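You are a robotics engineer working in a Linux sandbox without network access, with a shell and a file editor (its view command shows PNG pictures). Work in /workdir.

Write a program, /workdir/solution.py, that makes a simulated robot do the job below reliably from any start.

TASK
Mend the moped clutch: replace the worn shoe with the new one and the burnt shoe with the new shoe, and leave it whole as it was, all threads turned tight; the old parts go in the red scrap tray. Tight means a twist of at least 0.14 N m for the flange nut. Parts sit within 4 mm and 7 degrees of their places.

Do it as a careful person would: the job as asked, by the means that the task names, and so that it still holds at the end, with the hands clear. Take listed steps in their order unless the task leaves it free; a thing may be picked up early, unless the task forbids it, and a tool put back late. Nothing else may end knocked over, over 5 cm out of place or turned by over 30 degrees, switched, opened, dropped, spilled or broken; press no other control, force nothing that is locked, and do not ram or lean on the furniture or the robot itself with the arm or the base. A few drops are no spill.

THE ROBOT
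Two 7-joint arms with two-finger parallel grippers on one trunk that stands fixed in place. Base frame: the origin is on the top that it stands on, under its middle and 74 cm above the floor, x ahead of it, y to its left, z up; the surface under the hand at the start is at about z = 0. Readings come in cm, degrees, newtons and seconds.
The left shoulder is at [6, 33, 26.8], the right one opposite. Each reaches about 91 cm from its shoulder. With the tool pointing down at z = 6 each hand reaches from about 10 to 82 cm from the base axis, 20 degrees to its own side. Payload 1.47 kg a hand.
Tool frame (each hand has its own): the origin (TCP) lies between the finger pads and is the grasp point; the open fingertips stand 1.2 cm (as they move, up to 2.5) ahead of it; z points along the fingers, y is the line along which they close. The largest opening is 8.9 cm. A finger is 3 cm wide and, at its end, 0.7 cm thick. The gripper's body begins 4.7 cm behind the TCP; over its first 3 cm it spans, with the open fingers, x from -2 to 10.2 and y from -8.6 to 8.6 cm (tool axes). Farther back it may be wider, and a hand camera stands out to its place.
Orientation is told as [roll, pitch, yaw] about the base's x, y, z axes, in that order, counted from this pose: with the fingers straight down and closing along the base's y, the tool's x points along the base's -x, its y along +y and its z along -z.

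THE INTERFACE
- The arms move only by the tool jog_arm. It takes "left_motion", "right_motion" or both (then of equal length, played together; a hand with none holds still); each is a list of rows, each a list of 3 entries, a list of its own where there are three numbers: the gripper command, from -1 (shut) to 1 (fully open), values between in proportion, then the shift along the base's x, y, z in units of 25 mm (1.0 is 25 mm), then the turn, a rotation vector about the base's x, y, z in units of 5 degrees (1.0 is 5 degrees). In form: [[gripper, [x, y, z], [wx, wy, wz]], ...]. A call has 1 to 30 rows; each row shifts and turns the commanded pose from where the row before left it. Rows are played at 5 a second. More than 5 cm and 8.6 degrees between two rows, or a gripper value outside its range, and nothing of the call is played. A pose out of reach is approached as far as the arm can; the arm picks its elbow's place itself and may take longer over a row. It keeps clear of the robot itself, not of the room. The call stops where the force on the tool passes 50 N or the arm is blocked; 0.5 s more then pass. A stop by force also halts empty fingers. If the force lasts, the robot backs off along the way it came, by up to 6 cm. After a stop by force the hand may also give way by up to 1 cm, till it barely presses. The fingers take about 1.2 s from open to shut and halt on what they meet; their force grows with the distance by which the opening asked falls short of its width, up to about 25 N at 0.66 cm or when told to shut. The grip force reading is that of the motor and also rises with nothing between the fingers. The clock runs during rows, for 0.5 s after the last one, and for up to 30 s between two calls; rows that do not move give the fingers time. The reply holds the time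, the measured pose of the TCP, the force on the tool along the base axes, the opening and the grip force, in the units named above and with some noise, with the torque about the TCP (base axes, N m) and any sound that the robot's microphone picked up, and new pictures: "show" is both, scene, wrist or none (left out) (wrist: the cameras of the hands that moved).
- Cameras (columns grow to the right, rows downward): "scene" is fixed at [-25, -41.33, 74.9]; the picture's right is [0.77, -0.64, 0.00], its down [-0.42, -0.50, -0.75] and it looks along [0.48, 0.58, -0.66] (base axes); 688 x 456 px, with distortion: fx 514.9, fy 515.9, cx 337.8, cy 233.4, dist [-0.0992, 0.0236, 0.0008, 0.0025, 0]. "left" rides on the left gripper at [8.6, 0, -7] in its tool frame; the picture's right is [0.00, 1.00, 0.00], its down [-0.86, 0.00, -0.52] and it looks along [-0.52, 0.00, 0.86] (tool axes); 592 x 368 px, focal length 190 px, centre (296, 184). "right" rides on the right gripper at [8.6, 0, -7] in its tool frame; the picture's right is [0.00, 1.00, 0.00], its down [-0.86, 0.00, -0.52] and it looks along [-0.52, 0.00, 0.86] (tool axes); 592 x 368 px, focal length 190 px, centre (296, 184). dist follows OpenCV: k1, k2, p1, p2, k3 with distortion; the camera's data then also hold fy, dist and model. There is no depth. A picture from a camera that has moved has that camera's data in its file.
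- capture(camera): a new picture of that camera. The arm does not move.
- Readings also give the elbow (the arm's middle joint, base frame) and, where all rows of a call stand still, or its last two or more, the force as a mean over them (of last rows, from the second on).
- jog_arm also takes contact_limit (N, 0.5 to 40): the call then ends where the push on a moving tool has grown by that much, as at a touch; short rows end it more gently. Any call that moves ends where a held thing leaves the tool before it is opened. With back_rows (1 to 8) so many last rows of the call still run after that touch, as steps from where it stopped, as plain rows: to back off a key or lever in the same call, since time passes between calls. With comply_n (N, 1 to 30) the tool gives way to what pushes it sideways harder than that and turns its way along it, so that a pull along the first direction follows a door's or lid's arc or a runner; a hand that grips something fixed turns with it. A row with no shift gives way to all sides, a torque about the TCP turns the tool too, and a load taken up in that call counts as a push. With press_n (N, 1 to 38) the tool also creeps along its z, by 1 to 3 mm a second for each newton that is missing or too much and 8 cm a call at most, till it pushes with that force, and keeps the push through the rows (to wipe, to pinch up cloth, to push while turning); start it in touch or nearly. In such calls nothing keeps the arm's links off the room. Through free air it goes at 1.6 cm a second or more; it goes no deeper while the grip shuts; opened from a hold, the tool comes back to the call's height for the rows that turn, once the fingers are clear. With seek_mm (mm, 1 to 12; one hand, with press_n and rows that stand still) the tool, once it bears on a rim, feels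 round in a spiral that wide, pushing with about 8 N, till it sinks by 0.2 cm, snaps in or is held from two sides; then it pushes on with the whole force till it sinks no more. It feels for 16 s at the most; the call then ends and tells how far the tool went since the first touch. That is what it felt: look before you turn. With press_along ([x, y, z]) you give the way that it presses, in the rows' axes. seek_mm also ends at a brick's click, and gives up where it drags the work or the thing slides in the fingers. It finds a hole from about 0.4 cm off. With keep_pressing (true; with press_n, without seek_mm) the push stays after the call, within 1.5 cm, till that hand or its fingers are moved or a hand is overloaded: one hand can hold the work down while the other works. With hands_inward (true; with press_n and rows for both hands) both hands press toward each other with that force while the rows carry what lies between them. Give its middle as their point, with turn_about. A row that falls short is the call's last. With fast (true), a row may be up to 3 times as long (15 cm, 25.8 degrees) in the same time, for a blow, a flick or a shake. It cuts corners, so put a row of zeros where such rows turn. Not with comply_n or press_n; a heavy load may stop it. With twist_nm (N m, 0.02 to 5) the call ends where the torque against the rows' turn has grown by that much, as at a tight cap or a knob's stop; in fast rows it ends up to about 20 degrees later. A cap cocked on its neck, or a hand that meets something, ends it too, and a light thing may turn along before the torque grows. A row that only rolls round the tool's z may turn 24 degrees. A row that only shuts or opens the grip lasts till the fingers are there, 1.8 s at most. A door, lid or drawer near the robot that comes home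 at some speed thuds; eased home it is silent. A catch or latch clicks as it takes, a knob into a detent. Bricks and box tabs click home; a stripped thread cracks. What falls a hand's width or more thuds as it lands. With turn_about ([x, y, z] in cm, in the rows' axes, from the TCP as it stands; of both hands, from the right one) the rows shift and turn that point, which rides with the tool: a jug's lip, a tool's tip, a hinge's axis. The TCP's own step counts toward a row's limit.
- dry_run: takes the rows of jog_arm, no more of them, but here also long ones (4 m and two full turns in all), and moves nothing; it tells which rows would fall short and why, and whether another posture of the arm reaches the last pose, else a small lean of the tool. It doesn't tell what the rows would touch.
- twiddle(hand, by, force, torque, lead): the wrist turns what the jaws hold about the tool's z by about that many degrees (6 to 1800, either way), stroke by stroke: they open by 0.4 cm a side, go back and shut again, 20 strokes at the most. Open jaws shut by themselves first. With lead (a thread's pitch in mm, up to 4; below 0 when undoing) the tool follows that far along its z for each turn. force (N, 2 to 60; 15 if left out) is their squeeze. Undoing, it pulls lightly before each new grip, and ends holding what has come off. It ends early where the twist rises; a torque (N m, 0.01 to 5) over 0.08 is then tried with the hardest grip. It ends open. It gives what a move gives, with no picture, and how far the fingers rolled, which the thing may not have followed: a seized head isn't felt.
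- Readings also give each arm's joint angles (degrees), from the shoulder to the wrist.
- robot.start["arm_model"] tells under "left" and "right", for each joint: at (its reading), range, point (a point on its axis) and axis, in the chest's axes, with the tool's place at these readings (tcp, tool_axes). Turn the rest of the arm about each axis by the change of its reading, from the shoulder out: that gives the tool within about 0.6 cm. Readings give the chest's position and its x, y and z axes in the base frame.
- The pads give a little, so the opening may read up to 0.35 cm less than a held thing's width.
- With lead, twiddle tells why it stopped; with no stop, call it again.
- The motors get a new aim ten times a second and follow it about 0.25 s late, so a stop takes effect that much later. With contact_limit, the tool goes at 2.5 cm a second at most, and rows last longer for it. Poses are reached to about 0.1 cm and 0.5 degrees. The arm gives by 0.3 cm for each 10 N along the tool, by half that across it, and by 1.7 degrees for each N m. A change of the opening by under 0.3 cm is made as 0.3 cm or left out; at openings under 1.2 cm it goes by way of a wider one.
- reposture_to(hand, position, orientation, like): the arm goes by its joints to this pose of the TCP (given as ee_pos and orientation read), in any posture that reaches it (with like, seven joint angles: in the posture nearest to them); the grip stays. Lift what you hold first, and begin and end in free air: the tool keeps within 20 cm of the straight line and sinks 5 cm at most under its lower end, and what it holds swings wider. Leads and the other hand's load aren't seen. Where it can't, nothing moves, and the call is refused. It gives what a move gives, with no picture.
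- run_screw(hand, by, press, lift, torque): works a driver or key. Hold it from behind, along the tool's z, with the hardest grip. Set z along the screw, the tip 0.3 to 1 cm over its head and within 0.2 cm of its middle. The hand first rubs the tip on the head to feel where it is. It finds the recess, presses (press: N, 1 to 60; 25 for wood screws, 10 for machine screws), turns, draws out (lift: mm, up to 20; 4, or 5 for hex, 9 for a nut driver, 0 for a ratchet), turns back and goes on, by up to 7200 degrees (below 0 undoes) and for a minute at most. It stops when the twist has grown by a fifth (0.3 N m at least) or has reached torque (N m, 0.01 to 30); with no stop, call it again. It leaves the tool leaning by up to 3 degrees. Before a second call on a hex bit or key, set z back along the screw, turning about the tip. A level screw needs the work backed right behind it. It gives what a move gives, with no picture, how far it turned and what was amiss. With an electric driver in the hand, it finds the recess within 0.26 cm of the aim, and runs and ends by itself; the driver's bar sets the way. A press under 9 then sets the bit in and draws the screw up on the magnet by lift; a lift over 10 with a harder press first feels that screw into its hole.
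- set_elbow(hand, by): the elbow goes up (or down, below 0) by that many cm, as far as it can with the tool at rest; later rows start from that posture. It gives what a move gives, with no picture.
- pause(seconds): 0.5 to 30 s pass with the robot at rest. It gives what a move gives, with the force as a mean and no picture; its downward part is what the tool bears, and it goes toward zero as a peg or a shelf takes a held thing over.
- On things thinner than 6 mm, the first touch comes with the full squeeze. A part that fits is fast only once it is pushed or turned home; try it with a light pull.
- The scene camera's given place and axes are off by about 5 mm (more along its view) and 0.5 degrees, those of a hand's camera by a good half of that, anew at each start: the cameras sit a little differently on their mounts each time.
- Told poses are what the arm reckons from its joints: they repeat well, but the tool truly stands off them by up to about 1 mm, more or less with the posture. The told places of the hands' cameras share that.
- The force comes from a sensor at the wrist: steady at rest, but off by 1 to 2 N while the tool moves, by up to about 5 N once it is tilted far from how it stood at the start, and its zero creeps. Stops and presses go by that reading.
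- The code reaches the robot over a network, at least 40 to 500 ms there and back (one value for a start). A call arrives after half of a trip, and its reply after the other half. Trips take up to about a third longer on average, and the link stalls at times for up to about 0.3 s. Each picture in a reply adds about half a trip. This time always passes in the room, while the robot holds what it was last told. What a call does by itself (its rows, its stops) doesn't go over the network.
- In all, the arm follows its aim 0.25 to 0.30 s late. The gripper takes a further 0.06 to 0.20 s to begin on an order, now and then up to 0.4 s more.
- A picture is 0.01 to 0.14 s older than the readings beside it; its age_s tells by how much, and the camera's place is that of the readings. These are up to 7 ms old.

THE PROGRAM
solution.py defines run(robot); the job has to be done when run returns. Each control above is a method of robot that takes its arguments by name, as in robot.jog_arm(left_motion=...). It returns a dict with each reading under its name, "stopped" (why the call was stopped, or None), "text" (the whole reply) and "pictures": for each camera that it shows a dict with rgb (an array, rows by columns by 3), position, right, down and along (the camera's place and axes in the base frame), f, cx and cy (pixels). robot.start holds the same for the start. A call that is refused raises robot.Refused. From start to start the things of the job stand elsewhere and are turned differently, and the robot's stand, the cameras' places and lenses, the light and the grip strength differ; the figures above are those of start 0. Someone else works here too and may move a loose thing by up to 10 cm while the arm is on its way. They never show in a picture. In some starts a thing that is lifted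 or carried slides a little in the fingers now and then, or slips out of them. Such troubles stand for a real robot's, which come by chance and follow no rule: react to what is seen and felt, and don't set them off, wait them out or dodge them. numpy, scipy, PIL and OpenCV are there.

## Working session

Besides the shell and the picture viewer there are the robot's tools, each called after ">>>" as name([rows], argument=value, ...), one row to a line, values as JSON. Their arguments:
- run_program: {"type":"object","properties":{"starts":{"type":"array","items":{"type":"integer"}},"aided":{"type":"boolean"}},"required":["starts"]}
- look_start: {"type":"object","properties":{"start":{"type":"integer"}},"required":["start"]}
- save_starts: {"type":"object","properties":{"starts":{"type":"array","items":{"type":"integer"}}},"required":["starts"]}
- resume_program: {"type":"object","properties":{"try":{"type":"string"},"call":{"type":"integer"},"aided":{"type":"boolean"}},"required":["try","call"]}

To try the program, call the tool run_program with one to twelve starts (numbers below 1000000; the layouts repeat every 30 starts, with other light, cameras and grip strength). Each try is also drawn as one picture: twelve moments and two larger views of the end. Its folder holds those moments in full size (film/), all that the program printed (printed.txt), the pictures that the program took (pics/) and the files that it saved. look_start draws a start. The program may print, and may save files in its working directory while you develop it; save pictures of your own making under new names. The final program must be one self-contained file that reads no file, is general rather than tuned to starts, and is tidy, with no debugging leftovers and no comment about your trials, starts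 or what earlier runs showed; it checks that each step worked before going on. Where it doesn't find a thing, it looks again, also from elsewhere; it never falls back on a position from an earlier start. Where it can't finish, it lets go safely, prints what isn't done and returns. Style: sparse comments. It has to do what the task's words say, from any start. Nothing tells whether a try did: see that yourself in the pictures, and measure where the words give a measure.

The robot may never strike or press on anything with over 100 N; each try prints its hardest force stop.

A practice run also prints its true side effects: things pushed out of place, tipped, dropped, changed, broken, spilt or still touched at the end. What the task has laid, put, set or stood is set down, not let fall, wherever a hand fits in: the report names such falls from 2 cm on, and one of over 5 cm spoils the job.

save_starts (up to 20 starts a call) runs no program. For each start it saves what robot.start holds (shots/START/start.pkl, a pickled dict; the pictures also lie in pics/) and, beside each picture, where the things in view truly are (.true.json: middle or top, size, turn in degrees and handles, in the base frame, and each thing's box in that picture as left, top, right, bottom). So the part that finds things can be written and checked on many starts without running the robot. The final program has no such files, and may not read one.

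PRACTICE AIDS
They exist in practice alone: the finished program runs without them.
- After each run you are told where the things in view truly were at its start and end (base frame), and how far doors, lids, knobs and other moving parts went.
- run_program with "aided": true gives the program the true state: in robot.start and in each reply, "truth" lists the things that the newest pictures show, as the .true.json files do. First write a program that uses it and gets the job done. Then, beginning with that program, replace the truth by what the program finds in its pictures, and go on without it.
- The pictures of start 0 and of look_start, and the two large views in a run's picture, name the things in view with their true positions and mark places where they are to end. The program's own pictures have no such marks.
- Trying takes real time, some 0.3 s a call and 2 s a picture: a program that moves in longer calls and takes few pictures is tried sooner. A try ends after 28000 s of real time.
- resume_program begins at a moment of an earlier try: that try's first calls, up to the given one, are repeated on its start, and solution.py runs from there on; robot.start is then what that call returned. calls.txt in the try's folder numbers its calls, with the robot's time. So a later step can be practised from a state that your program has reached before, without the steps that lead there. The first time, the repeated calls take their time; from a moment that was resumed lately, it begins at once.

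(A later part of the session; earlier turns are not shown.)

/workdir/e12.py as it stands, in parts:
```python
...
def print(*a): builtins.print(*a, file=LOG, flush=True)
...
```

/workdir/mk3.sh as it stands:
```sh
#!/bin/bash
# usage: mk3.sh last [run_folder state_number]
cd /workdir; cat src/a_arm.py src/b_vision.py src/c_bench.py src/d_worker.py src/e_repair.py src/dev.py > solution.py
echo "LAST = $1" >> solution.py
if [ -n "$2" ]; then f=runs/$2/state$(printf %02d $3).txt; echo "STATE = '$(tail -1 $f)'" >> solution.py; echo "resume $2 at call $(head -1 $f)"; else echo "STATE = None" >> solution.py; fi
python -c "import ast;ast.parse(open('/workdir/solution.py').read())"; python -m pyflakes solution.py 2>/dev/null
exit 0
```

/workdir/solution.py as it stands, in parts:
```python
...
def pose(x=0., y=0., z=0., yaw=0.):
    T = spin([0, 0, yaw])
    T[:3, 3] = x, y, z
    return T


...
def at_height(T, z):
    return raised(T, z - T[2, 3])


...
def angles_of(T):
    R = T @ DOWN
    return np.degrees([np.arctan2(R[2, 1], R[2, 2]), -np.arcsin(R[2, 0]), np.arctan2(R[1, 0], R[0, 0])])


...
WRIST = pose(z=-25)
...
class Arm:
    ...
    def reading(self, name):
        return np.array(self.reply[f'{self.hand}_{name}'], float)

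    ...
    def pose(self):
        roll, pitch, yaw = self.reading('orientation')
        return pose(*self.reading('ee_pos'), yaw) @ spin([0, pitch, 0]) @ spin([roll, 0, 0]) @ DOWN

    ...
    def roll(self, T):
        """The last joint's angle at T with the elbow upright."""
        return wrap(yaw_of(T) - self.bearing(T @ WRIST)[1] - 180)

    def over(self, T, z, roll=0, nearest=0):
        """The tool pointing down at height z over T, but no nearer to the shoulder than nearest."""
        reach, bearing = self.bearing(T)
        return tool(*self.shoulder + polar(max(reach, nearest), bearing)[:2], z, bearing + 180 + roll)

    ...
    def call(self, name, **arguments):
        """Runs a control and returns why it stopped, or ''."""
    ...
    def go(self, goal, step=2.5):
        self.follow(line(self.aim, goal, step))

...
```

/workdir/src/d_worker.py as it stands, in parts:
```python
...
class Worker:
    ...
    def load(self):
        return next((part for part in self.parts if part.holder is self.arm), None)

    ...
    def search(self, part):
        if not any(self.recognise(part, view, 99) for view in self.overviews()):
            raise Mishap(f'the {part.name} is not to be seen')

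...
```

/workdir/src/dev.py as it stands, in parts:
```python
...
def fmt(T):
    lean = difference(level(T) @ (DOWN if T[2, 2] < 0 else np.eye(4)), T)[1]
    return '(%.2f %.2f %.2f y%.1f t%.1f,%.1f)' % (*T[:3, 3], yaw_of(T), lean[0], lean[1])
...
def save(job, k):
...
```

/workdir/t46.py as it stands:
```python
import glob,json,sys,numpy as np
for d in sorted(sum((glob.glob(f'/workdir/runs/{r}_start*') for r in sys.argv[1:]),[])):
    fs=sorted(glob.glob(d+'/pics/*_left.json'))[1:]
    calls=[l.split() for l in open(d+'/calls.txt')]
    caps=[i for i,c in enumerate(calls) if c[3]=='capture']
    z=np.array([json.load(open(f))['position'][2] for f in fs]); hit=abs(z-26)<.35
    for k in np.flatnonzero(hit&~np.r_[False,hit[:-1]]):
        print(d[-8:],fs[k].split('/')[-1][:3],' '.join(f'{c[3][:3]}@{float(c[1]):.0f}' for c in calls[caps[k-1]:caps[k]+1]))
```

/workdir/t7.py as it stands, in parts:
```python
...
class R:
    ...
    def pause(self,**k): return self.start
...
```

```bash
cd /workdir && tail -48 runs/066_start523/calls.txt | awk '{printf "%s@%s:%s  ", $1,$2,$4}'; echo; ls runs/066_start523; for f in $(ls runs/066_start523/pics/*_left.json | tail -7); do python -c "
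import json,sys
d=json.load(open('$f')); print('$f'[-13:], [round(x,1) for x in d['position']], [round(x,2) for x in d['along']], [round(x,2) for x in d['right']])"; done; python t46.py 066 | cut -c1-200
```

```text
285@652.4:jog_arm  286@652.5:capture  287@653.9:jog_arm  288@654.8:jog_arm  289@655.6:jog_arm  290@656.5:jog_arm  291@657.4:jog_arm  292@660.5:jog_arm  293@661.9:jog_arm  294@663.6:jog_arm  295@663.8:dry_run  296@665.5:jog_arm  297@665.6:capture  298@666.0:dry_run  299@669.1:jog_arm  300@669.2:capture  301@669.6:dry_run  302@672.6:jog_arm  303@672.7:capture  304@675.1:jog_arm  305@676.0:jog_arm  306@680.0:jog_arm  307@681.7:jog_arm  308@681.9:dry_run  309@683.6:jog_arm  310@684.5:reposture_to  311@685.4:reposture_to  312@688.4:jog_arm  313@690.8:reposture_to  314@692.5:reposture_to  315@693.3:reposture_to  316@694.2:reposture_to  317@695.5:jog_arm  318@696.6:jog_arm  319@697.5:reposture_to  320@698.3:reposture_to  321@699.2:reposture_to  322@700.1:reposture_to  323@701.6:jog_arm  324@702.5:reposture_to  325@703.4:reposture_to  326@704.2:reposture_to  327@705.1:reposture_to  328@712.0:jog_arm  329@717.3:jog_arm  330@718.8:jog_arm  331@720.4:jog_arm  332@722.3:jog_arm  
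calls.txt
film
film.png
pics
printed.txt
solution.py
303_left.json [32.9, 6.7, 22.9] [-0.52, 0.08, -0.85] [-0.15, -0.99, -0.0]
306_left.json [23.0, -0.5, 22.9] [0.08, 0.51, -0.86] [-0.99, 0.15, -0.0]
309_left.json [36.6, 35.4, 16.1] [-0.51, 0.05, -0.86] [-0.09, -1.0, -0.0]
316_left.json [30.8, 4.8, 17.6] [-0.52, 0.03, -0.85] [-0.06, -1.0, 0.0]
327_left.json [32.9, 6.7, 22.9] [-0.52, 0.08, -0.85] [-0.15, -0.99, 0.0]
330_left.json [23.0, -0.6, 22.9] [0.08, 0.51, -0.85] [-0.99, 0.15, 0.0]
333_left.json [48.2, 28.5, 19.6] [-0.26, 0.45, -0.85] [-0.87, -0.5, 0.0]
start522 163 cap@421 jog@423 jog@427 jog@429 dry@430 jog@435 jog@436 jog@438 dry@439 jog@442 cap@443
```

View /workdir/runs/066_start523/film.png

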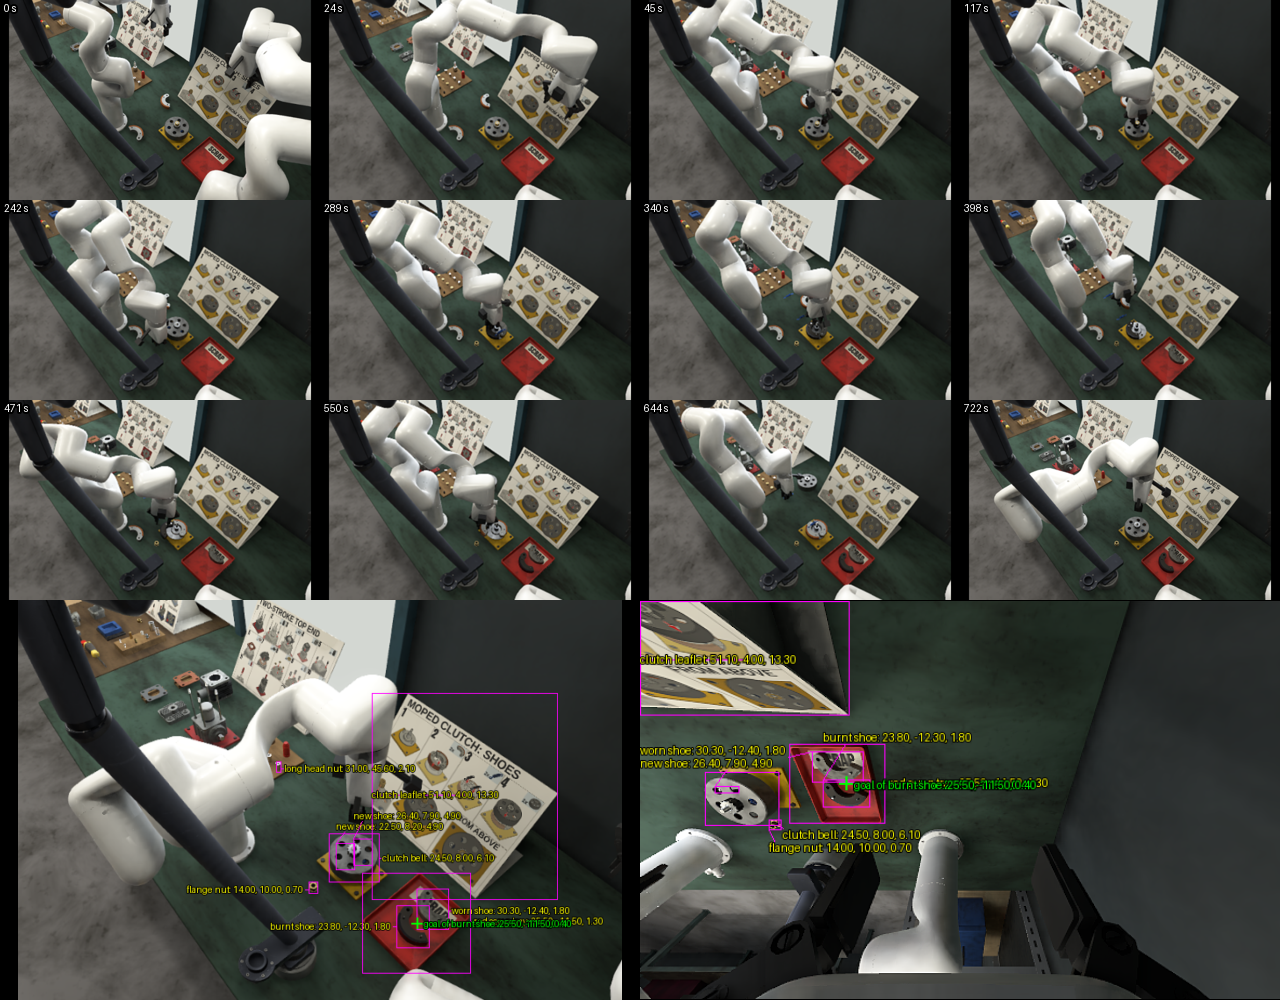

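```bash
cd /workdir && ls runs/066_start523/pics | grep -c png; grep -c capture runs/066_start523/calls.txt; ls runs/066_start523/pics/*_left.png | xargs -n1 basename | cut -c1-3 | tr '\n' ' '; echo; grep capture runs/066_start523/calls.txt | awk '{printf "%s ", $1}'; echo; head -3 runs/066_start523/calls.txt; tail -2 runs/066_start523/calls.txt; python - <<'E'
from PIL import Image
ims=[Image.open(f'/workdir/runs/066_start523/pics/{n}_left.png') for n in (316,327,330,333)]
W,H=ims[0].size; m=Image.new('RGB',(2*W,2*H))
for k,i in enumerate(ims): m.paste(i,((k%2)*W,(k//2)*H))
m.save('/workdir/v/m523.png')
E
```

```text
51
48
000 009 012 016 019 023 027 031 034 038 042 064 079 095 109 112 123 131 137 140 143 146 153 161 177 181 184 198 205 211 214 217 220 234 242 254 269 272 275 281 290 294 303 306 309 316 327 330 333 
7 10 13 16 19 22 25 28 31 34 52 65 79 92 95 105 112 117 120 123 126 132 140 155 158 161 174 181 186 189 192 195 208 216 227 241 244 247 253 261 265 274 277 280 286 297 300 303 
1 1.0 s jog_arm
2 4.7 s reposture_to
3 5.8 s jog_arm
331 720.4 s jog_arm
332 722.3 s jog_arm
```

View /workdir/v/m523.png

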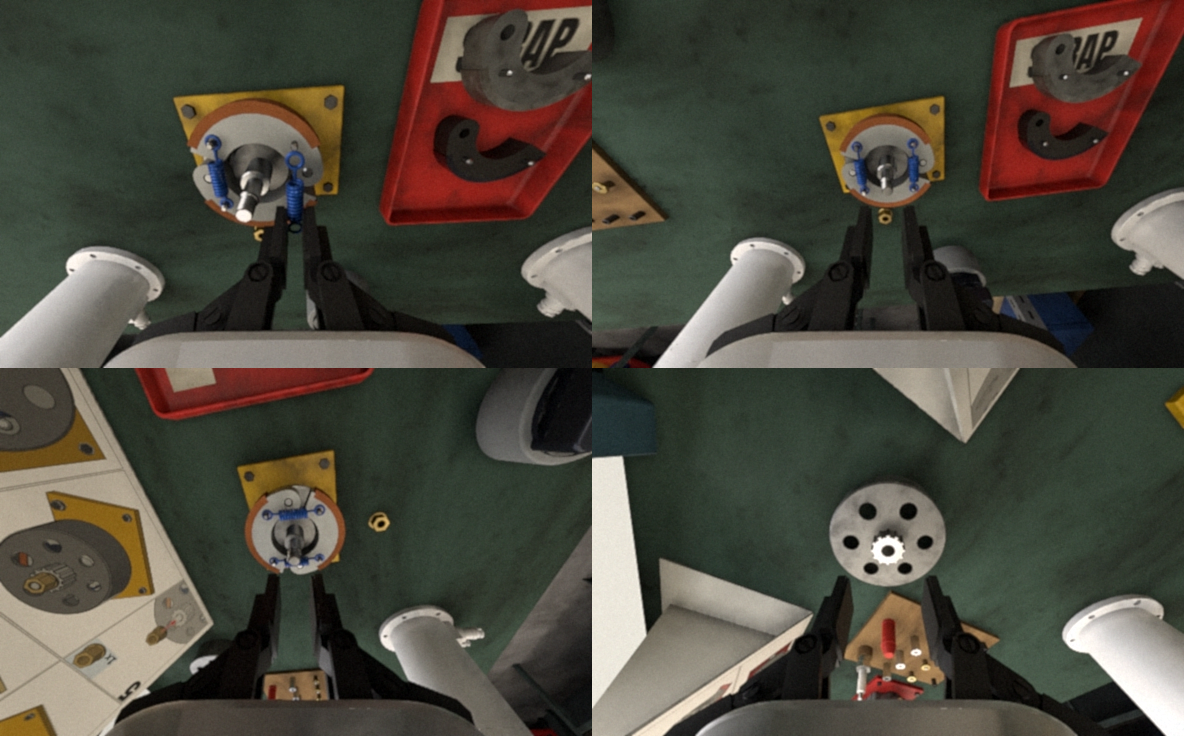

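```bash
cd /workdir && ./mk3.sh 99 >/dev/null && cat >> solution.py <<'E'
def run(robot):
    import pickle
    start = pickle.load(open('/workdir/shots/0/start.pkl', 'rb')) if False else None
    r = robot.pause(seconds=.5)
    print(sorted(robot.start.keys()))
    print(r['left_ee_pos'], r['left_orientation'], r['left_joint angles'], r['left_elbow'], r['left_width'])
E
grep -n "reposture" runs/066_start523/calls.txt | head -20 | tr '\n' ' '
```

```text
2:2 4.7 s reposture_to 4:4 12.6 s reposture_to 310:310 684.5 s reposture_to 311:311 685.4 s reposture_to 313:313 690.8 s reposture_to 314:314 692.5 s reposture_to 315:315 693.3 s reposture_to 316:316 694.2 s reposture_to 319:319 697.5 s reposture_to 320:320 698.3 s reposture_to 321:321 699.2 s reposture_to 322:322 700.1 s reposture_to 324:324 702.5 s reposture_to 325:325 703.4 s reposture_to 326:326 704.2 s reposture_to 327:327 705.1 s reposture_to 
```

>>> resume_program(try="066_start523", call=300, aided=true)

```text
start 523: the program ran to its end; ended at 670 s after 1 calls; force stops 0; side effects: none; picture: runs/067_start523/film.png
truly, at the start (base frame, cm): new shoe middle [10.0, 20.9, 1.4], turned -73.0 degrees; new shoe middle [34.2, 25.7, 1.4], turned 74.0 degrees; clutch bell middle [24.5, 8.0, 6.1], turned -90.0 degrees; flange nut middle [24.5, 8.0, 9.3], turned -90.0 degrees; worn shoe middle [26.4, 7.8, 4.9], turned -90.0 degrees; burnt shoe middle [22.6, 8.2, 4.9], turned 90.0 degrees; red scrap tray top [25.5, -11.5, 0.4], turned -90.0 degrees; clutch leaflet middle [51.1, 4.0, 13.3], turned -92.0 degrees; red plug cap middle [36.4, 48.8, 3.4], turned -90.0 degrees; new spark plug middle [36.4, 56.6, 4.7], turned -90.0 degrees; long head nut middle [31.0, 45.6, 2.1], turned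 -90.0 degrees; long head nut middle [31.0, 50.0, 2.1], turned -90.0 degrees; long head nut middle [31.0, 54.4, 2.1], turned -90.0 degrees; long head nut middle [31.0, 58.8, 2.1], turned -90.0 degrees; wooden peg board middle [28.8, 52.2, 1.2], turned -90.0 degrees; engine leaflet middle [56.4, 74.0, 13.3], turned -90.0 degrees
truly, at the end (base frame, cm): new shoe middle [22.5, 8.2, 4.9], turned 90.0 degrees; new shoe middle [26.4, 7.9, 4.9], turned -89.0 degrees; blue shoe spring middle [24.7, 10.7, 5.9], turned 176.0 degrees; blue shoe spring middle [24.2, 5.3, 5.9], turned 177.0 degrees; clutch bell middle [43.9, 36.0, 2.5], turned -90.0 degrees; flange nut middle [14.0, 10.0, 0.7], turned 30.0 degrees; worn shoe middle [30.3, -12.4, 1.8], turned 89.0 degrees; burnt shoe middle [23.8, -12.3, 1.8], turned 90.0 degrees; red scrap tray top [25.5, -11.5, 0.4], turned -90.0 degrees; red scrap tray middle [25.5, -11.5, 1.3], turned -90.0 degrees; clutch leaflet middle [51.1, 4.0, 13.3], turned -92.0 degrees; thick washer middle [25.8, 45.6, 2.1], turned -90.0 degrees; hollow dowel middle [20.6, 45.6, 1.6], turned -90.0 degrees; long head nut middle [31.0, 45.6, 2.1], turned -90.0 degrees; red plug cap middle [36.4, 48.8, 3.4], turned -90.0 degrees; long head nut middle [31.0, 50.0, 2.1], turned -90.0 degrees
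['arm_model', 'chest axes', 'chest position', 'left_ee_pos', 'left_elbow', 'left_gripper_force', 'left_joint angles', 'left_moment', 'left_orientation', 'left_width', 'left_wrist_force', 'pictures', 'right_ee_pos', 'right_elbow', 'right_gripper_force', 'right_joint angles', 'right_moment', 'right_orientation', 'right_width', 'right_wrist_force', 'stopped', 't', 'taken', 'text', 'truth']
[24.39, 7.94, 15.97] [0.1, -0.2, 81.2] [81.1, -29.4, -26.8, 153.5, -15.9, 54.4, -32.0] [6.69, 43.51, 54.61] 1.92
```

```bash
cd /workdir && ./mk3.sh 99 >/dev/null && cat >> solution.py <<'E'
def run(robot):
    arm = Arm(robot, 'left')
    def show(tag): print(tag, fmt(arm.pose), arm.reading('joint angles').round(), arm.reading('elbow').round())
    show('start')
    goal = arm.aim
    reach, bearing = arm.bearing(goal @ WRIST)
    joints, upright = [0, 1, 2, 4, 6], [arm.sense * bearing, 2 * reach - goal[2, 3] - 72, 0, 0, arm.roll(goal)]
    print('upright', np.round(upright))
    for stages in range(int(arm.swivel / 25) + 1, 0, -1):
        like = arm.reading('joint angles'); like[joints] += (upright - like[joints]) / stages
        try:
            arm.call('reposture_to', hand='left', position=goal[:3, 3].tolist(), orientation=angles_of(goal).tolist(), like=like.tolist())
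            show(f'like {like.round()}')
        except robot.Refused as e:
            print('refused', like.round(), str(e)[:150])
    for _ in range(3):
        arm.call('set_elbow', hand='left', by=20); show('set_elbow')
E
```

```text
(no output)
```

>>> resume_program(try="066_start523", call=309, aided=true)

```text
start 523: the program ran to its end; ended at 692 s after 8 calls; force stops 0; side effects: clutch bell is still touched; picture: runs/068_start523/film.png
truly, at the start (base frame, cm): new shoe middle [10.0, 20.9, 1.4], turned -73.0 degrees; new shoe middle [34.2, 25.7, 1.4], turned 74.0 degrees; clutch bell middle [24.5, 8.0, 6.1], turned -90.0 degrees; flange nut middle [24.5, 8.0, 9.3], turned -90.0 degrees; worn shoe middle [26.4, 7.8, 4.9], turned -90.0 degrees; burnt shoe middle [22.6, 8.2, 4.9], turned 90.0 degrees; red scrap tray top [25.5, -11.5, 0.4], turned -90.0 degrees; clutch leaflet middle [51.1, 4.0, 13.3], turned -92.0 degrees; red plug cap middle [36.4, 48.8, 3.4], turned -90.0 degrees; new spark plug middle [36.4, 56.6, 4.7], turned -90.0 degrees; long head nut middle [31.0, 45.6, 2.1], turned -90.0 degrees; long head nut middle [31.0, 50.0, 2.1], turned -90.0 degrees; long head nut middle [31.0, 54.4, 2.1], turned -90.0 degrees; long head nut middle [31.0, 58.8, 2.1], turned -90.0 degrees; wooden peg board middle [28.8, 52.2, 1.2], turned -90.0 degrees; engine leaflet middle [56.4, 74.0, 13.3], turned -90.0 degrees
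truly, at the end (base frame, cm): new shoe middle [22.5, 8.2, 4.9], turned 90.0 degrees; new shoe middle [26.4, 7.9, 4.9], turned -89.0 degrees; blue shoe spring middle [24.7, 10.7, 5.9], turned 176.0 degrees; blue shoe spring middle [24.2, 5.3, 5.9], turned 177.0 degrees; clutch bell middle [43.8, 35.9, 7.8], turned -90.0 degrees; flange nut middle [14.0, 10.0, 0.7], turned 30.0 degrees; worn shoe middle [30.3, -12.4, 1.8], turned 89.0 degrees; burnt shoe middle [23.8, -12.3, 1.8], turned 90.0 degrees; red scrap tray top [25.5, -11.5, 0.4], turned -90.0 degrees; red plug cap middle [36.4, 48.8, 3.4], turned -90.0 degrees; long head nut middle [31.0, 45.6, 2.1], turned -90.0 degrees; long head nut middle [31.0, 50.0, 2.1], turned -90.0 degrees; thick washer middle [25.8, 45.6, 2.1], turned -90.0 degrees; new spark plug middle [36.4, 56.6, 4.7], turned -90.0 degrees; long head nut middle [31.0, 54.4, 2.1], turned -90.0 degrees; wooden peg board middle [28.8, 52.2, 1.2], turned -90.0 degrees
start (43.75 35.87 11.33 y119.8 t0.0,-0.1) [ 109.   17. -113.  144.   22.   44.  -82.] [ 8. 25. 55.]
upright [ -4.  -8.   0.   0. -65.]
like [ 86.  12. -90. 144.  18.  44. -78.] (43.73 35.88 11.38 y119.8 t0.0,-0.1) [ 108.   18. -112.  144.   24.   45.  -82.] [ 8. 25. 55.]
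like [ 80.  11. -84. 144.  18.  45. -78.] (43.71 35.88 11.35 y119.9 t0.0,0.0) [ 106.   19. -110.  144.   26.   46.  -84.] [ 9. 24. 55.]
refused [ 69.  10. -73. 144.  17.  46. -78.] it found no way there; nothing moved
refused [ 51.   6. -55. 144.  13.  46. -74.] it found no way there; nothing moved
like [ -4.  -8.   0. 144.   0.  46. -65.] (43.76 35.85 11.35 y119.9 t-0.0,-0.4) [ -3.  -7.  -2. 146.  -0.  41. -64.] [ 8. 33. 56.]
set_elbow (43.75 35.85 11.33 y119.9 t-0.0,-0.4) [ -3.  -7.  -2. 146.  -0.  41. -64.] [ 8. 33. 56.]
set_elbow (43.75 35.85 11.33 y119.9 t-0.0,-0.4) [ -3.  -7.  -2. 146.  -0.  41. -64.] [ 8. 33. 56.]
set_elbow (43.75 35.85 11.33 y119.9 t-0.0,-0.4) [ -3.  -7.  -2. 146.  -0.  41. -64.] [ 8. 33. 56.]
```

```bash
cd /workdir && python - <<'E'
import glob,re
n=0
for f in sorted(glob.glob('runs/0[4-6][0-9]_start*/log.txt')):
    L=open(f).read().split('\n')
    for k,l in enumerate(L):
        m=re.search(r'   at \((\S+) (\S+) (\S+) .*\[([^\]]*)\]$',l)
        if m:
            j=[float(x) for x in m[4].split()]
            if abs(j[2])>80:
                nxt=[re.sub(r'\s+',' ',x.split('] [')[-1])[:34] for x in L[k+1:k+14] if 'reposture' in x]
                n+=1; print(f[5:17],m[1],m[2],m[3],j[:5],'->',len(nxt),nxt[-1:] )
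print(n)
E
```

```text
040_start19/ 27.48 0.34 10.17 [157.0, 16.0, -100.0, 142.0, 24.0] -> 3 [' 160. 35. -108. 138. 38. 60. 24.] ']
040_start19/ 27.19 0.49 15.61 [165.0, 28.0, -112.0, 139.0, 32.0] -> 5 [' 55. -10. 2. 140. 1. 50. 53.] None']
040_start23/ 16.77 11.00 5.82 [109.0, -34.0, -104.0, 167.0, 34.0] -> 2 [' 60. -45. 6. 160. 5. 65. 126.] Non']
041_start14/ 34.50 -1.07 9.15 [154.0, -36.0, -100.0, 130.0, -46.0] -> 4 [' 55. 3. -5. 132. 0. 45. -89.] None']
041_start14/ 34.38 -0.70 12.46 [148.0, -34.0, -93.0, 129.0, -42.0] -> 4 [' 55. 3. -5. 132. 0. 45. -89.] None']
041_start5/l 29.53 -0.86 9.01 [150.0, -36.0, -93.0, 137.0, -48.0] -> 4 [' 70. -2. -14. 138. -1. 44. -83.] N']
041_start5/l 29.33 -0.78 12.55 [144.0, -36.0, -85.0, 135.0, -44.0] -> 4 [' 70. -2. -14. 138. -1. 44. -83.] N']
042_start0/l 25.22 -10.15 19.01 [-11.0, 15.0, 81.0, 120.0, -18.0] -> 4 [' 52. 3. 14. 120. -1. 57. -75.] Non']
042_start0/l 12.36 0.54 10.18 [175.0, 79.0, -104.0, 148.0, 72.0] -> 5 [' 155. 53. -100. 134. 54. 95. 3.] s']
042_start0/l 12.41 0.47 15.71 [174.0, 80.0, -114.0, 144.0, 65.0] -> 11 [' 72. -33. 2. 135. 1. 78. -1.] None']
042_start0/l 14.35 2.95 15.98 [175.0, 74.0, -116.0, 148.0, 60.0] -> 6 [' 72. -33. 2. 135. 1. 78. -1.] None']
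043_start0/l 28.12 0.12 6.19 [142.0, 56.0, -88.0, 138.0, 67.0] -> 5 [' 81. -33. -5. 135. -3. 78. 3.] Non']
043_start0/l 27.95 0.11 7.78 [144.0, 48.0, -90.0, 139.0, 59.0] -> 5 [' 81. -33. -5. 135. -3. 78. 3.] Non']
043_start3/l 12.42 0.49 10.67 [175.0, 78.0, -105.0, 148.0, 71.0] -> 7 ['108. -37. -26. 134. -15. 80. 16.] ']
043_start3/l 12.15 0.31 15.92 [172.0, 85.0, -115.0, 144.0, 67.0] -> 8 [' 80. -33. -5. 135. -3. 78. 3.] Non']
048_start131 23.52 14.51 5.73 [-47.0, -42.0, 124.0, 135.0, -4.0] -> 6 [' 40. -3. 19. 108. 1. 75. -0.] None']
048_start131 23.39 12.59 5.77 [-47.0, -40.0, 127.0, 134.0, -9.0] -> 6 [' 42. -3. 17. 108. 1. 74. -1.] None']
048_start131 23.52 14.48 5.72 [-48.0, -42.0, 125.0, 134.0, -4.0] -> 6 [' 53. -3. 7. 108. 0. 74. 0.] None']
048_start16/ 24.51 -2.03 16.26 [-31.0, 53.0, 105.0, 134.0, -53.0] -> 6 [' 58. -16. 4. 122. 1. 74. -1.] None']
048_start2/l 32.83 23.35 5.75 [99.0, -58.0, -114.0, 136.0, -6.0] -> 0 []
048_start2/l 28.96 25.23 5.81 [110.0, -38.0, -125.0, 138.0, 8.0] -> 4 [' 72. -30. -5. 133. -3. 77. 3.] Non']
048_start2/l 30.70 23.32 5.78 [88.0, -61.0, -112.0, 144.0, -11.0] -> 0 []
048_start2/l 28.73 24.90 5.81 [99.0, -54.0, -115.0, 138.0, -9.0] -> 0 []
048_start23/ 23.09 40.01 9.23 [-25.0, -81.0, -85.0, 181.0, -45.0] -> 2 [' 34. -22. -8. 126. 11. 103. -153.]']
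049_start2/l 32.16 24.48 5.83 [77.0, -41.0, -93.0, 158.0, -10.0] -> 3 [' 19. -22. -2. 167. -1. 36. -122.] ']
049_start2/l 26.96 24.08 5.77 [71.0, -51.0, -91.0, 162.0, -26.0] -> 3 [' 23. -32. 0. 173. 0. 39. -130.] No']
051_start16/ 38.00 -6.01 6.36 [-103.0, -23.0, 153.0, 120.0, 16.0] -> 6 [' 58. -16. 3. 121. 1. 75. -1.] None']
051_start16/ 38.04 -5.93 6.23 [172.0, -42.0, -115.0, 117.0, -48.0] -> 6 [' 59. -16. 3. 122. 1. 74. -1.] None']
051_start16/ 38.00 -5.93 7.82 [169.0, -44.0, -110.0, 116.0, -51.0] -> 6 [' 59. -16. 3. 122. 1. 74. -1.] None']
051_start16/ 42.51 17.57 7.99 [99.0, -14.0, -85.0, 151.0, 16.0] -> 4 [' 19. -7. 5. 131. 1. 56. 130.] None']
051_start16/ 42.94 16.98 8.01 [103.0, -9.0, -86.0, 149.0, 20.0] -> 5 [' 23. -7. 1. 129. 0. 57. 130.] None']
051_start16/ 43.76 17.28 8.07 [109.0, -35.0, -100.0, 141.0, -13.0] -> 3 [' 23. -9. 0. 133. 0. 56. -130.] Non']
051_start2/l 35.95 21.95 8.46 [113.0, -30.0, -103.0, 135.0, -10.0] -> 4 [' 22. -30. 1. 152. 0. 59. 130.] Non']
052_start18/ 16.99 -9.84 6.54 [-45.0, -21.0, 121.0, 133.0, 28.0] -> 5 [' 60. -39. 1. 139. 1. 80. -1.] None']
052_start5/l 22.41 0.37 10.60 [174.0, 23.0, -110.0, 147.0, 31.0] -> 5 [' 61. -15. 2. 144. 0. 51. 60.] None']
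052_start5/l 22.36 0.44 16.02 [171.0, 40.0, -113.0, 142.0, 42.0] -> 5 [' 61. -15. 2. 144. 0. 51. 60.] None']
053_start16/ 38.02 -6.06 6.30 [-101.0, -23.0, 151.0, 120.0, 17.0] -> 6 [' 56. -16. 6. 122. 2. 74. -2.] None']
053_start27/ 37.67 38.74 6.39 [50.0, -53.0, -95.0, 158.0, -37.0] -> 2 ['-12. -28. -1. 150. -0. 58. -76.] N']
058_start322 19.76 -0.87 9.60 [149.0, -40.0, -81.0, 145.0, -50.0] -> 3 [' 68. -11. 1. 147. 0. 44. -73.] Non']
058_start325 34.39 -10.84 9.72 [174.0, -53.0, -103.0, 110.0, -58.0] -> 4 [' 56. 17. 1. 114. -0. 50. -83.] Non']
058_start325 34.36 -10.82 12.45 [173.0, -52.0, -100.0, 110.0, -55.0] -> 4 [' 56. 17. 1. 114. -0. 50. -83.] Non']
059_start327 18.18 -9.19 8.87 [174.0, -67.0, -88.0, 128.0, -70.0] -> 4 [' 75. 7. -1. 134. 0. 39. -114.] Non']
063_start409 26.56 -16.16 6.57 [-66.0, -37.0, 128.0, 111.0, 38.0] -> 5 [' 48. -19. 4. 124. 1. 75. -1.] None']
43
```

```bash
cd /workdir && ./mk3.sh 99 >/dev/null && cat >> solution.py <<'E'
def run(robot):
    arm = Arm(robot, 'left'); arm.opening = 0
    def show(tag): print(tag, fmt(arm.pose), arm.reading('joint angles').round(), arm.reading('elbow').round())
    def jump(goal):
        reach, bearing = arm.bearing(goal @ WRIST)
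        like = arm.reading('joint angles'); like[[0, 1, 2, 4, 6]] = [arm.sense * bearing, 2 * reach - goal[2, 3] - 72, 0, 0, arm.roll(goal)]
        try:
            arm.aim = goal
            arm.call('reposture_to', hand='left', position=goal[:3, 3].tolist(), orientation=angles_of(goal).tolist(), like=like.tolist())
            show(f'like {like.round()}'); return True
        except robot.Refused as e:
            arm.aim = arm.pose; print('refused', like.round(), str(e)[:60])
    show('start')
    if arm.z < 27: arm.go(at_height(arm.aim, 28)); show('risen')
    for _ in range(2):
        try: arm.call('set_elbow', hand='left', by=20); show('set_elbow')
        except robot.Refused as e: print('refused', str(e)[:100])
    jump(arm.over(pose(24.5, 8), 30)) or jump(arm.over(pose(26, -5), 30)) or jump(arm.aim)
E
```

```text
(no output)
```

>>> resume_program(try="066_start523", call=309, aided=true)

```text
start 523: the program ran to its end; ended at 693 s after 5 calls; force stops 0; side effects: clutch bell is still touched; picture: runs/069_start523/film.png
truly, at the start (base frame, cm): new shoe middle [10.0, 20.9, 1.4], turned -73.0 degrees; new shoe middle [34.2, 25.7, 1.4], turned 74.0 degrees; clutch bell middle [24.5, 8.0, 6.1], turned -90.0 degrees; flange nut middle [24.5, 8.0, 9.3], turned -90.0 degrees; worn shoe middle [26.4, 7.8, 4.9], turned -90.0 degrees; burnt shoe middle [22.6, 8.2, 4.9], turned 90.0 degrees; red scrap tray top [25.5, -11.5, 0.4], turned -90.0 degrees; clutch leaflet middle [51.1, 4.0, 13.3], turned -92.0 degrees; red plug cap middle [36.4, 48.8, 3.4], turned -90.0 degrees; new spark plug middle [36.4, 56.6, 4.7], turned -90.0 degrees; long head nut middle [31.0, 45.6, 2.1], turned -90.0 degrees; long head nut middle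 [31.0, 50.0, 2.1], turned -90.0 degrees; long head nut middle [31.0, 54.4, 2.1], turned -90.0 degrees; long head nut middle [31.0, 58.8, 2.1], turned -90.0 degrees; wooden peg board middle [28.8, 52.2, 1.2], turned -90.0 degrees; engine leaflet middle [56.4, 74.0, 13.3], turned -90.0 degrees
truly, at the end (base frame, cm): new shoe middle [22.5, 8.2, 4.9], turned 90.0 degrees; new shoe middle [26.4, 7.9, 4.9], turned -89.0 degrees; blue shoe spring middle [24.7, 10.7, 5.9], turned 176.0 degrees; blue shoe spring middle [24.2, 5.3, 5.9], turned 177.0 degrees; clutch bell middle [26.1, -4.9, 26.4], turned -91.0 degrees; flange nut middle [14.0, 10.0, 0.7], turned 30.0 degrees; worn shoe middle [30.3, -12.4, 1.8], turned 89.0 degrees; burnt shoe middle [23.8, -12.3, 1.8], turned 90.0 degrees; red scrap tray top [25.5, -11.5, 0.4], turned -90.0 degrees; red scrap tray middle [25.5, -11.5, 1.3], turned -90.0 degrees; clutch leaflet middle [52.2, 3.6, 13.3], turned -94.0 degrees
start (43.75 35.87 11.33 y119.8 t0.0,-0.1) [ 109.   17. -113.  144.   22.   44.  -82.] [ 8. 25. 55.]
risen (43.92 35.91 27.94 y119.8 t0.0,0.0) [ 117.   31. -132.  126.   23.   76.  -85.] [ 4. 20. 54.]
set_elbow (43.90 35.92 27.90 y119.8 t0.0,0.0) [ 133.   24. -144.  127.   15.   73.  -78.] [ 3. 25. 55.]
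set_elbow (43.85 35.91 27.92 y119.8 t-0.0,0.1) [ 148.   21. -156.  128.    9.   72.  -72.] [ 2. 28. 56.]
refused [ 53. -40.   0. 128.   0.  72.   0.] it found no way there; nothing moved
like [ 62. -16.   0. 128.   0.  72.   0.] (26.03 -4.95 29.95 y117.7 t-0.1,-0.3) [ 62. -10.   1. 116.  -0.  74.  -0.] [ 6. 33. 57.]
```

>>> resume_program(try="066_start523", call=327, aided=true)

```text
start 523: the program ran to its end; ended at 707 s after 5 calls; force stops 0; side effects: clutch bell is still touched; picture: runs/070_start523/film.png
truly, at the start (base frame, cm): new shoe middle [10.0, 20.9, 1.4], turned -73.0 degrees; new shoe middle [34.2, 25.7, 1.4], turned 74.0 degrees; clutch bell middle [24.5, 8.0, 6.1], turned -90.0 degrees; flange nut middle [24.5, 8.0, 9.3], turned -90.0 degrees; worn shoe middle [26.4, 7.8, 4.9], turned -90.0 degrees; burnt shoe middle [22.6, 8.2, 4.9], turned 90.0 degrees; red scrap tray top [25.5, -11.5, 0.4], turned -90.0 degrees; clutch leaflet middle [51.1, 4.0, 13.3], turned -92.0 degrees; red plug cap middle [36.4, 48.8, 3.4], turned -90.0 degrees; new spark plug middle [36.4, 56.6, 4.7], turned -90.0 degrees; long head nut middle [31.0, 45.6, 2.1], turned -90.0 degrees; long head nut middle [31.0, 50.0, 2.1], turned -90.0 degrees; long head nut middle [31.0, 54.4, 2.1], turned -90.0 degrees; long head nut middle [31.0, 58.8, 2.1], turned -90.0 degrees; wooden peg board middle [28.8, 52.2, 1.2], turned -90.0 degrees; engine leaflet middle [56.4, 74.0, 13.3], turned -90.0 degrees
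truly, at the end (base frame, cm): new shoe middle [22.5, 8.2, 4.9], turned 90.0 degrees; new shoe middle [26.4, 7.9, 4.9], turned -89.0 degrees; blue shoe spring middle [24.7, 10.7, 5.9], turned 176.0 degrees; blue shoe spring middle [24.2, 5.3, 5.9], turned 177.0 degrees; clutch bell middle [24.4, 7.9, 26.5], turned -84.0 degrees; flange nut middle [14.0, 10.0, 0.7], turned 30.0 degrees; worn shoe middle [30.3, -12.4, 1.8], turned 89.0 degrees; burnt shoe middle [23.8, -12.3, 1.8], turned 90.0 degrees; red scrap tray top [25.5, -11.5, 0.4], turned -90.0 degrees; clutch leaflet middle [51.1, 4.0, 13.3], turned -92.0 degrees; red scrap tray middle [25.5, -11.5, 1.3], turned -90.0 degrees
start (24.43 7.95 29.96 y126.1 t0.1,0.1) [ 150.   68. -133.  130.   44.  104.  -49.] [-14.  17.  41.]
set_elbow (24.41 7.93 29.96 y126.1 t0.0,0.1) [ 175.   48. -140.  133.   29.   88.  -31.] [-13.  28.  49.]
set_elbow (24.41 7.93 29.96 y126.1 t0.1,0.1) [ 175.   48. -140.  133.   29.   88.  -31.] [-13.  28.  49.]
refused [ 53. -40.   0. 133.   0.  88.   0.] it found no way there; nothing moved
refused [ 62. -16.   0. 133.   0.  88.   0.] it found no way there; nothing moved
refused [ 54. -40.   0. 133.   0.  88.  -0.] it found no way there; nothing moved
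```

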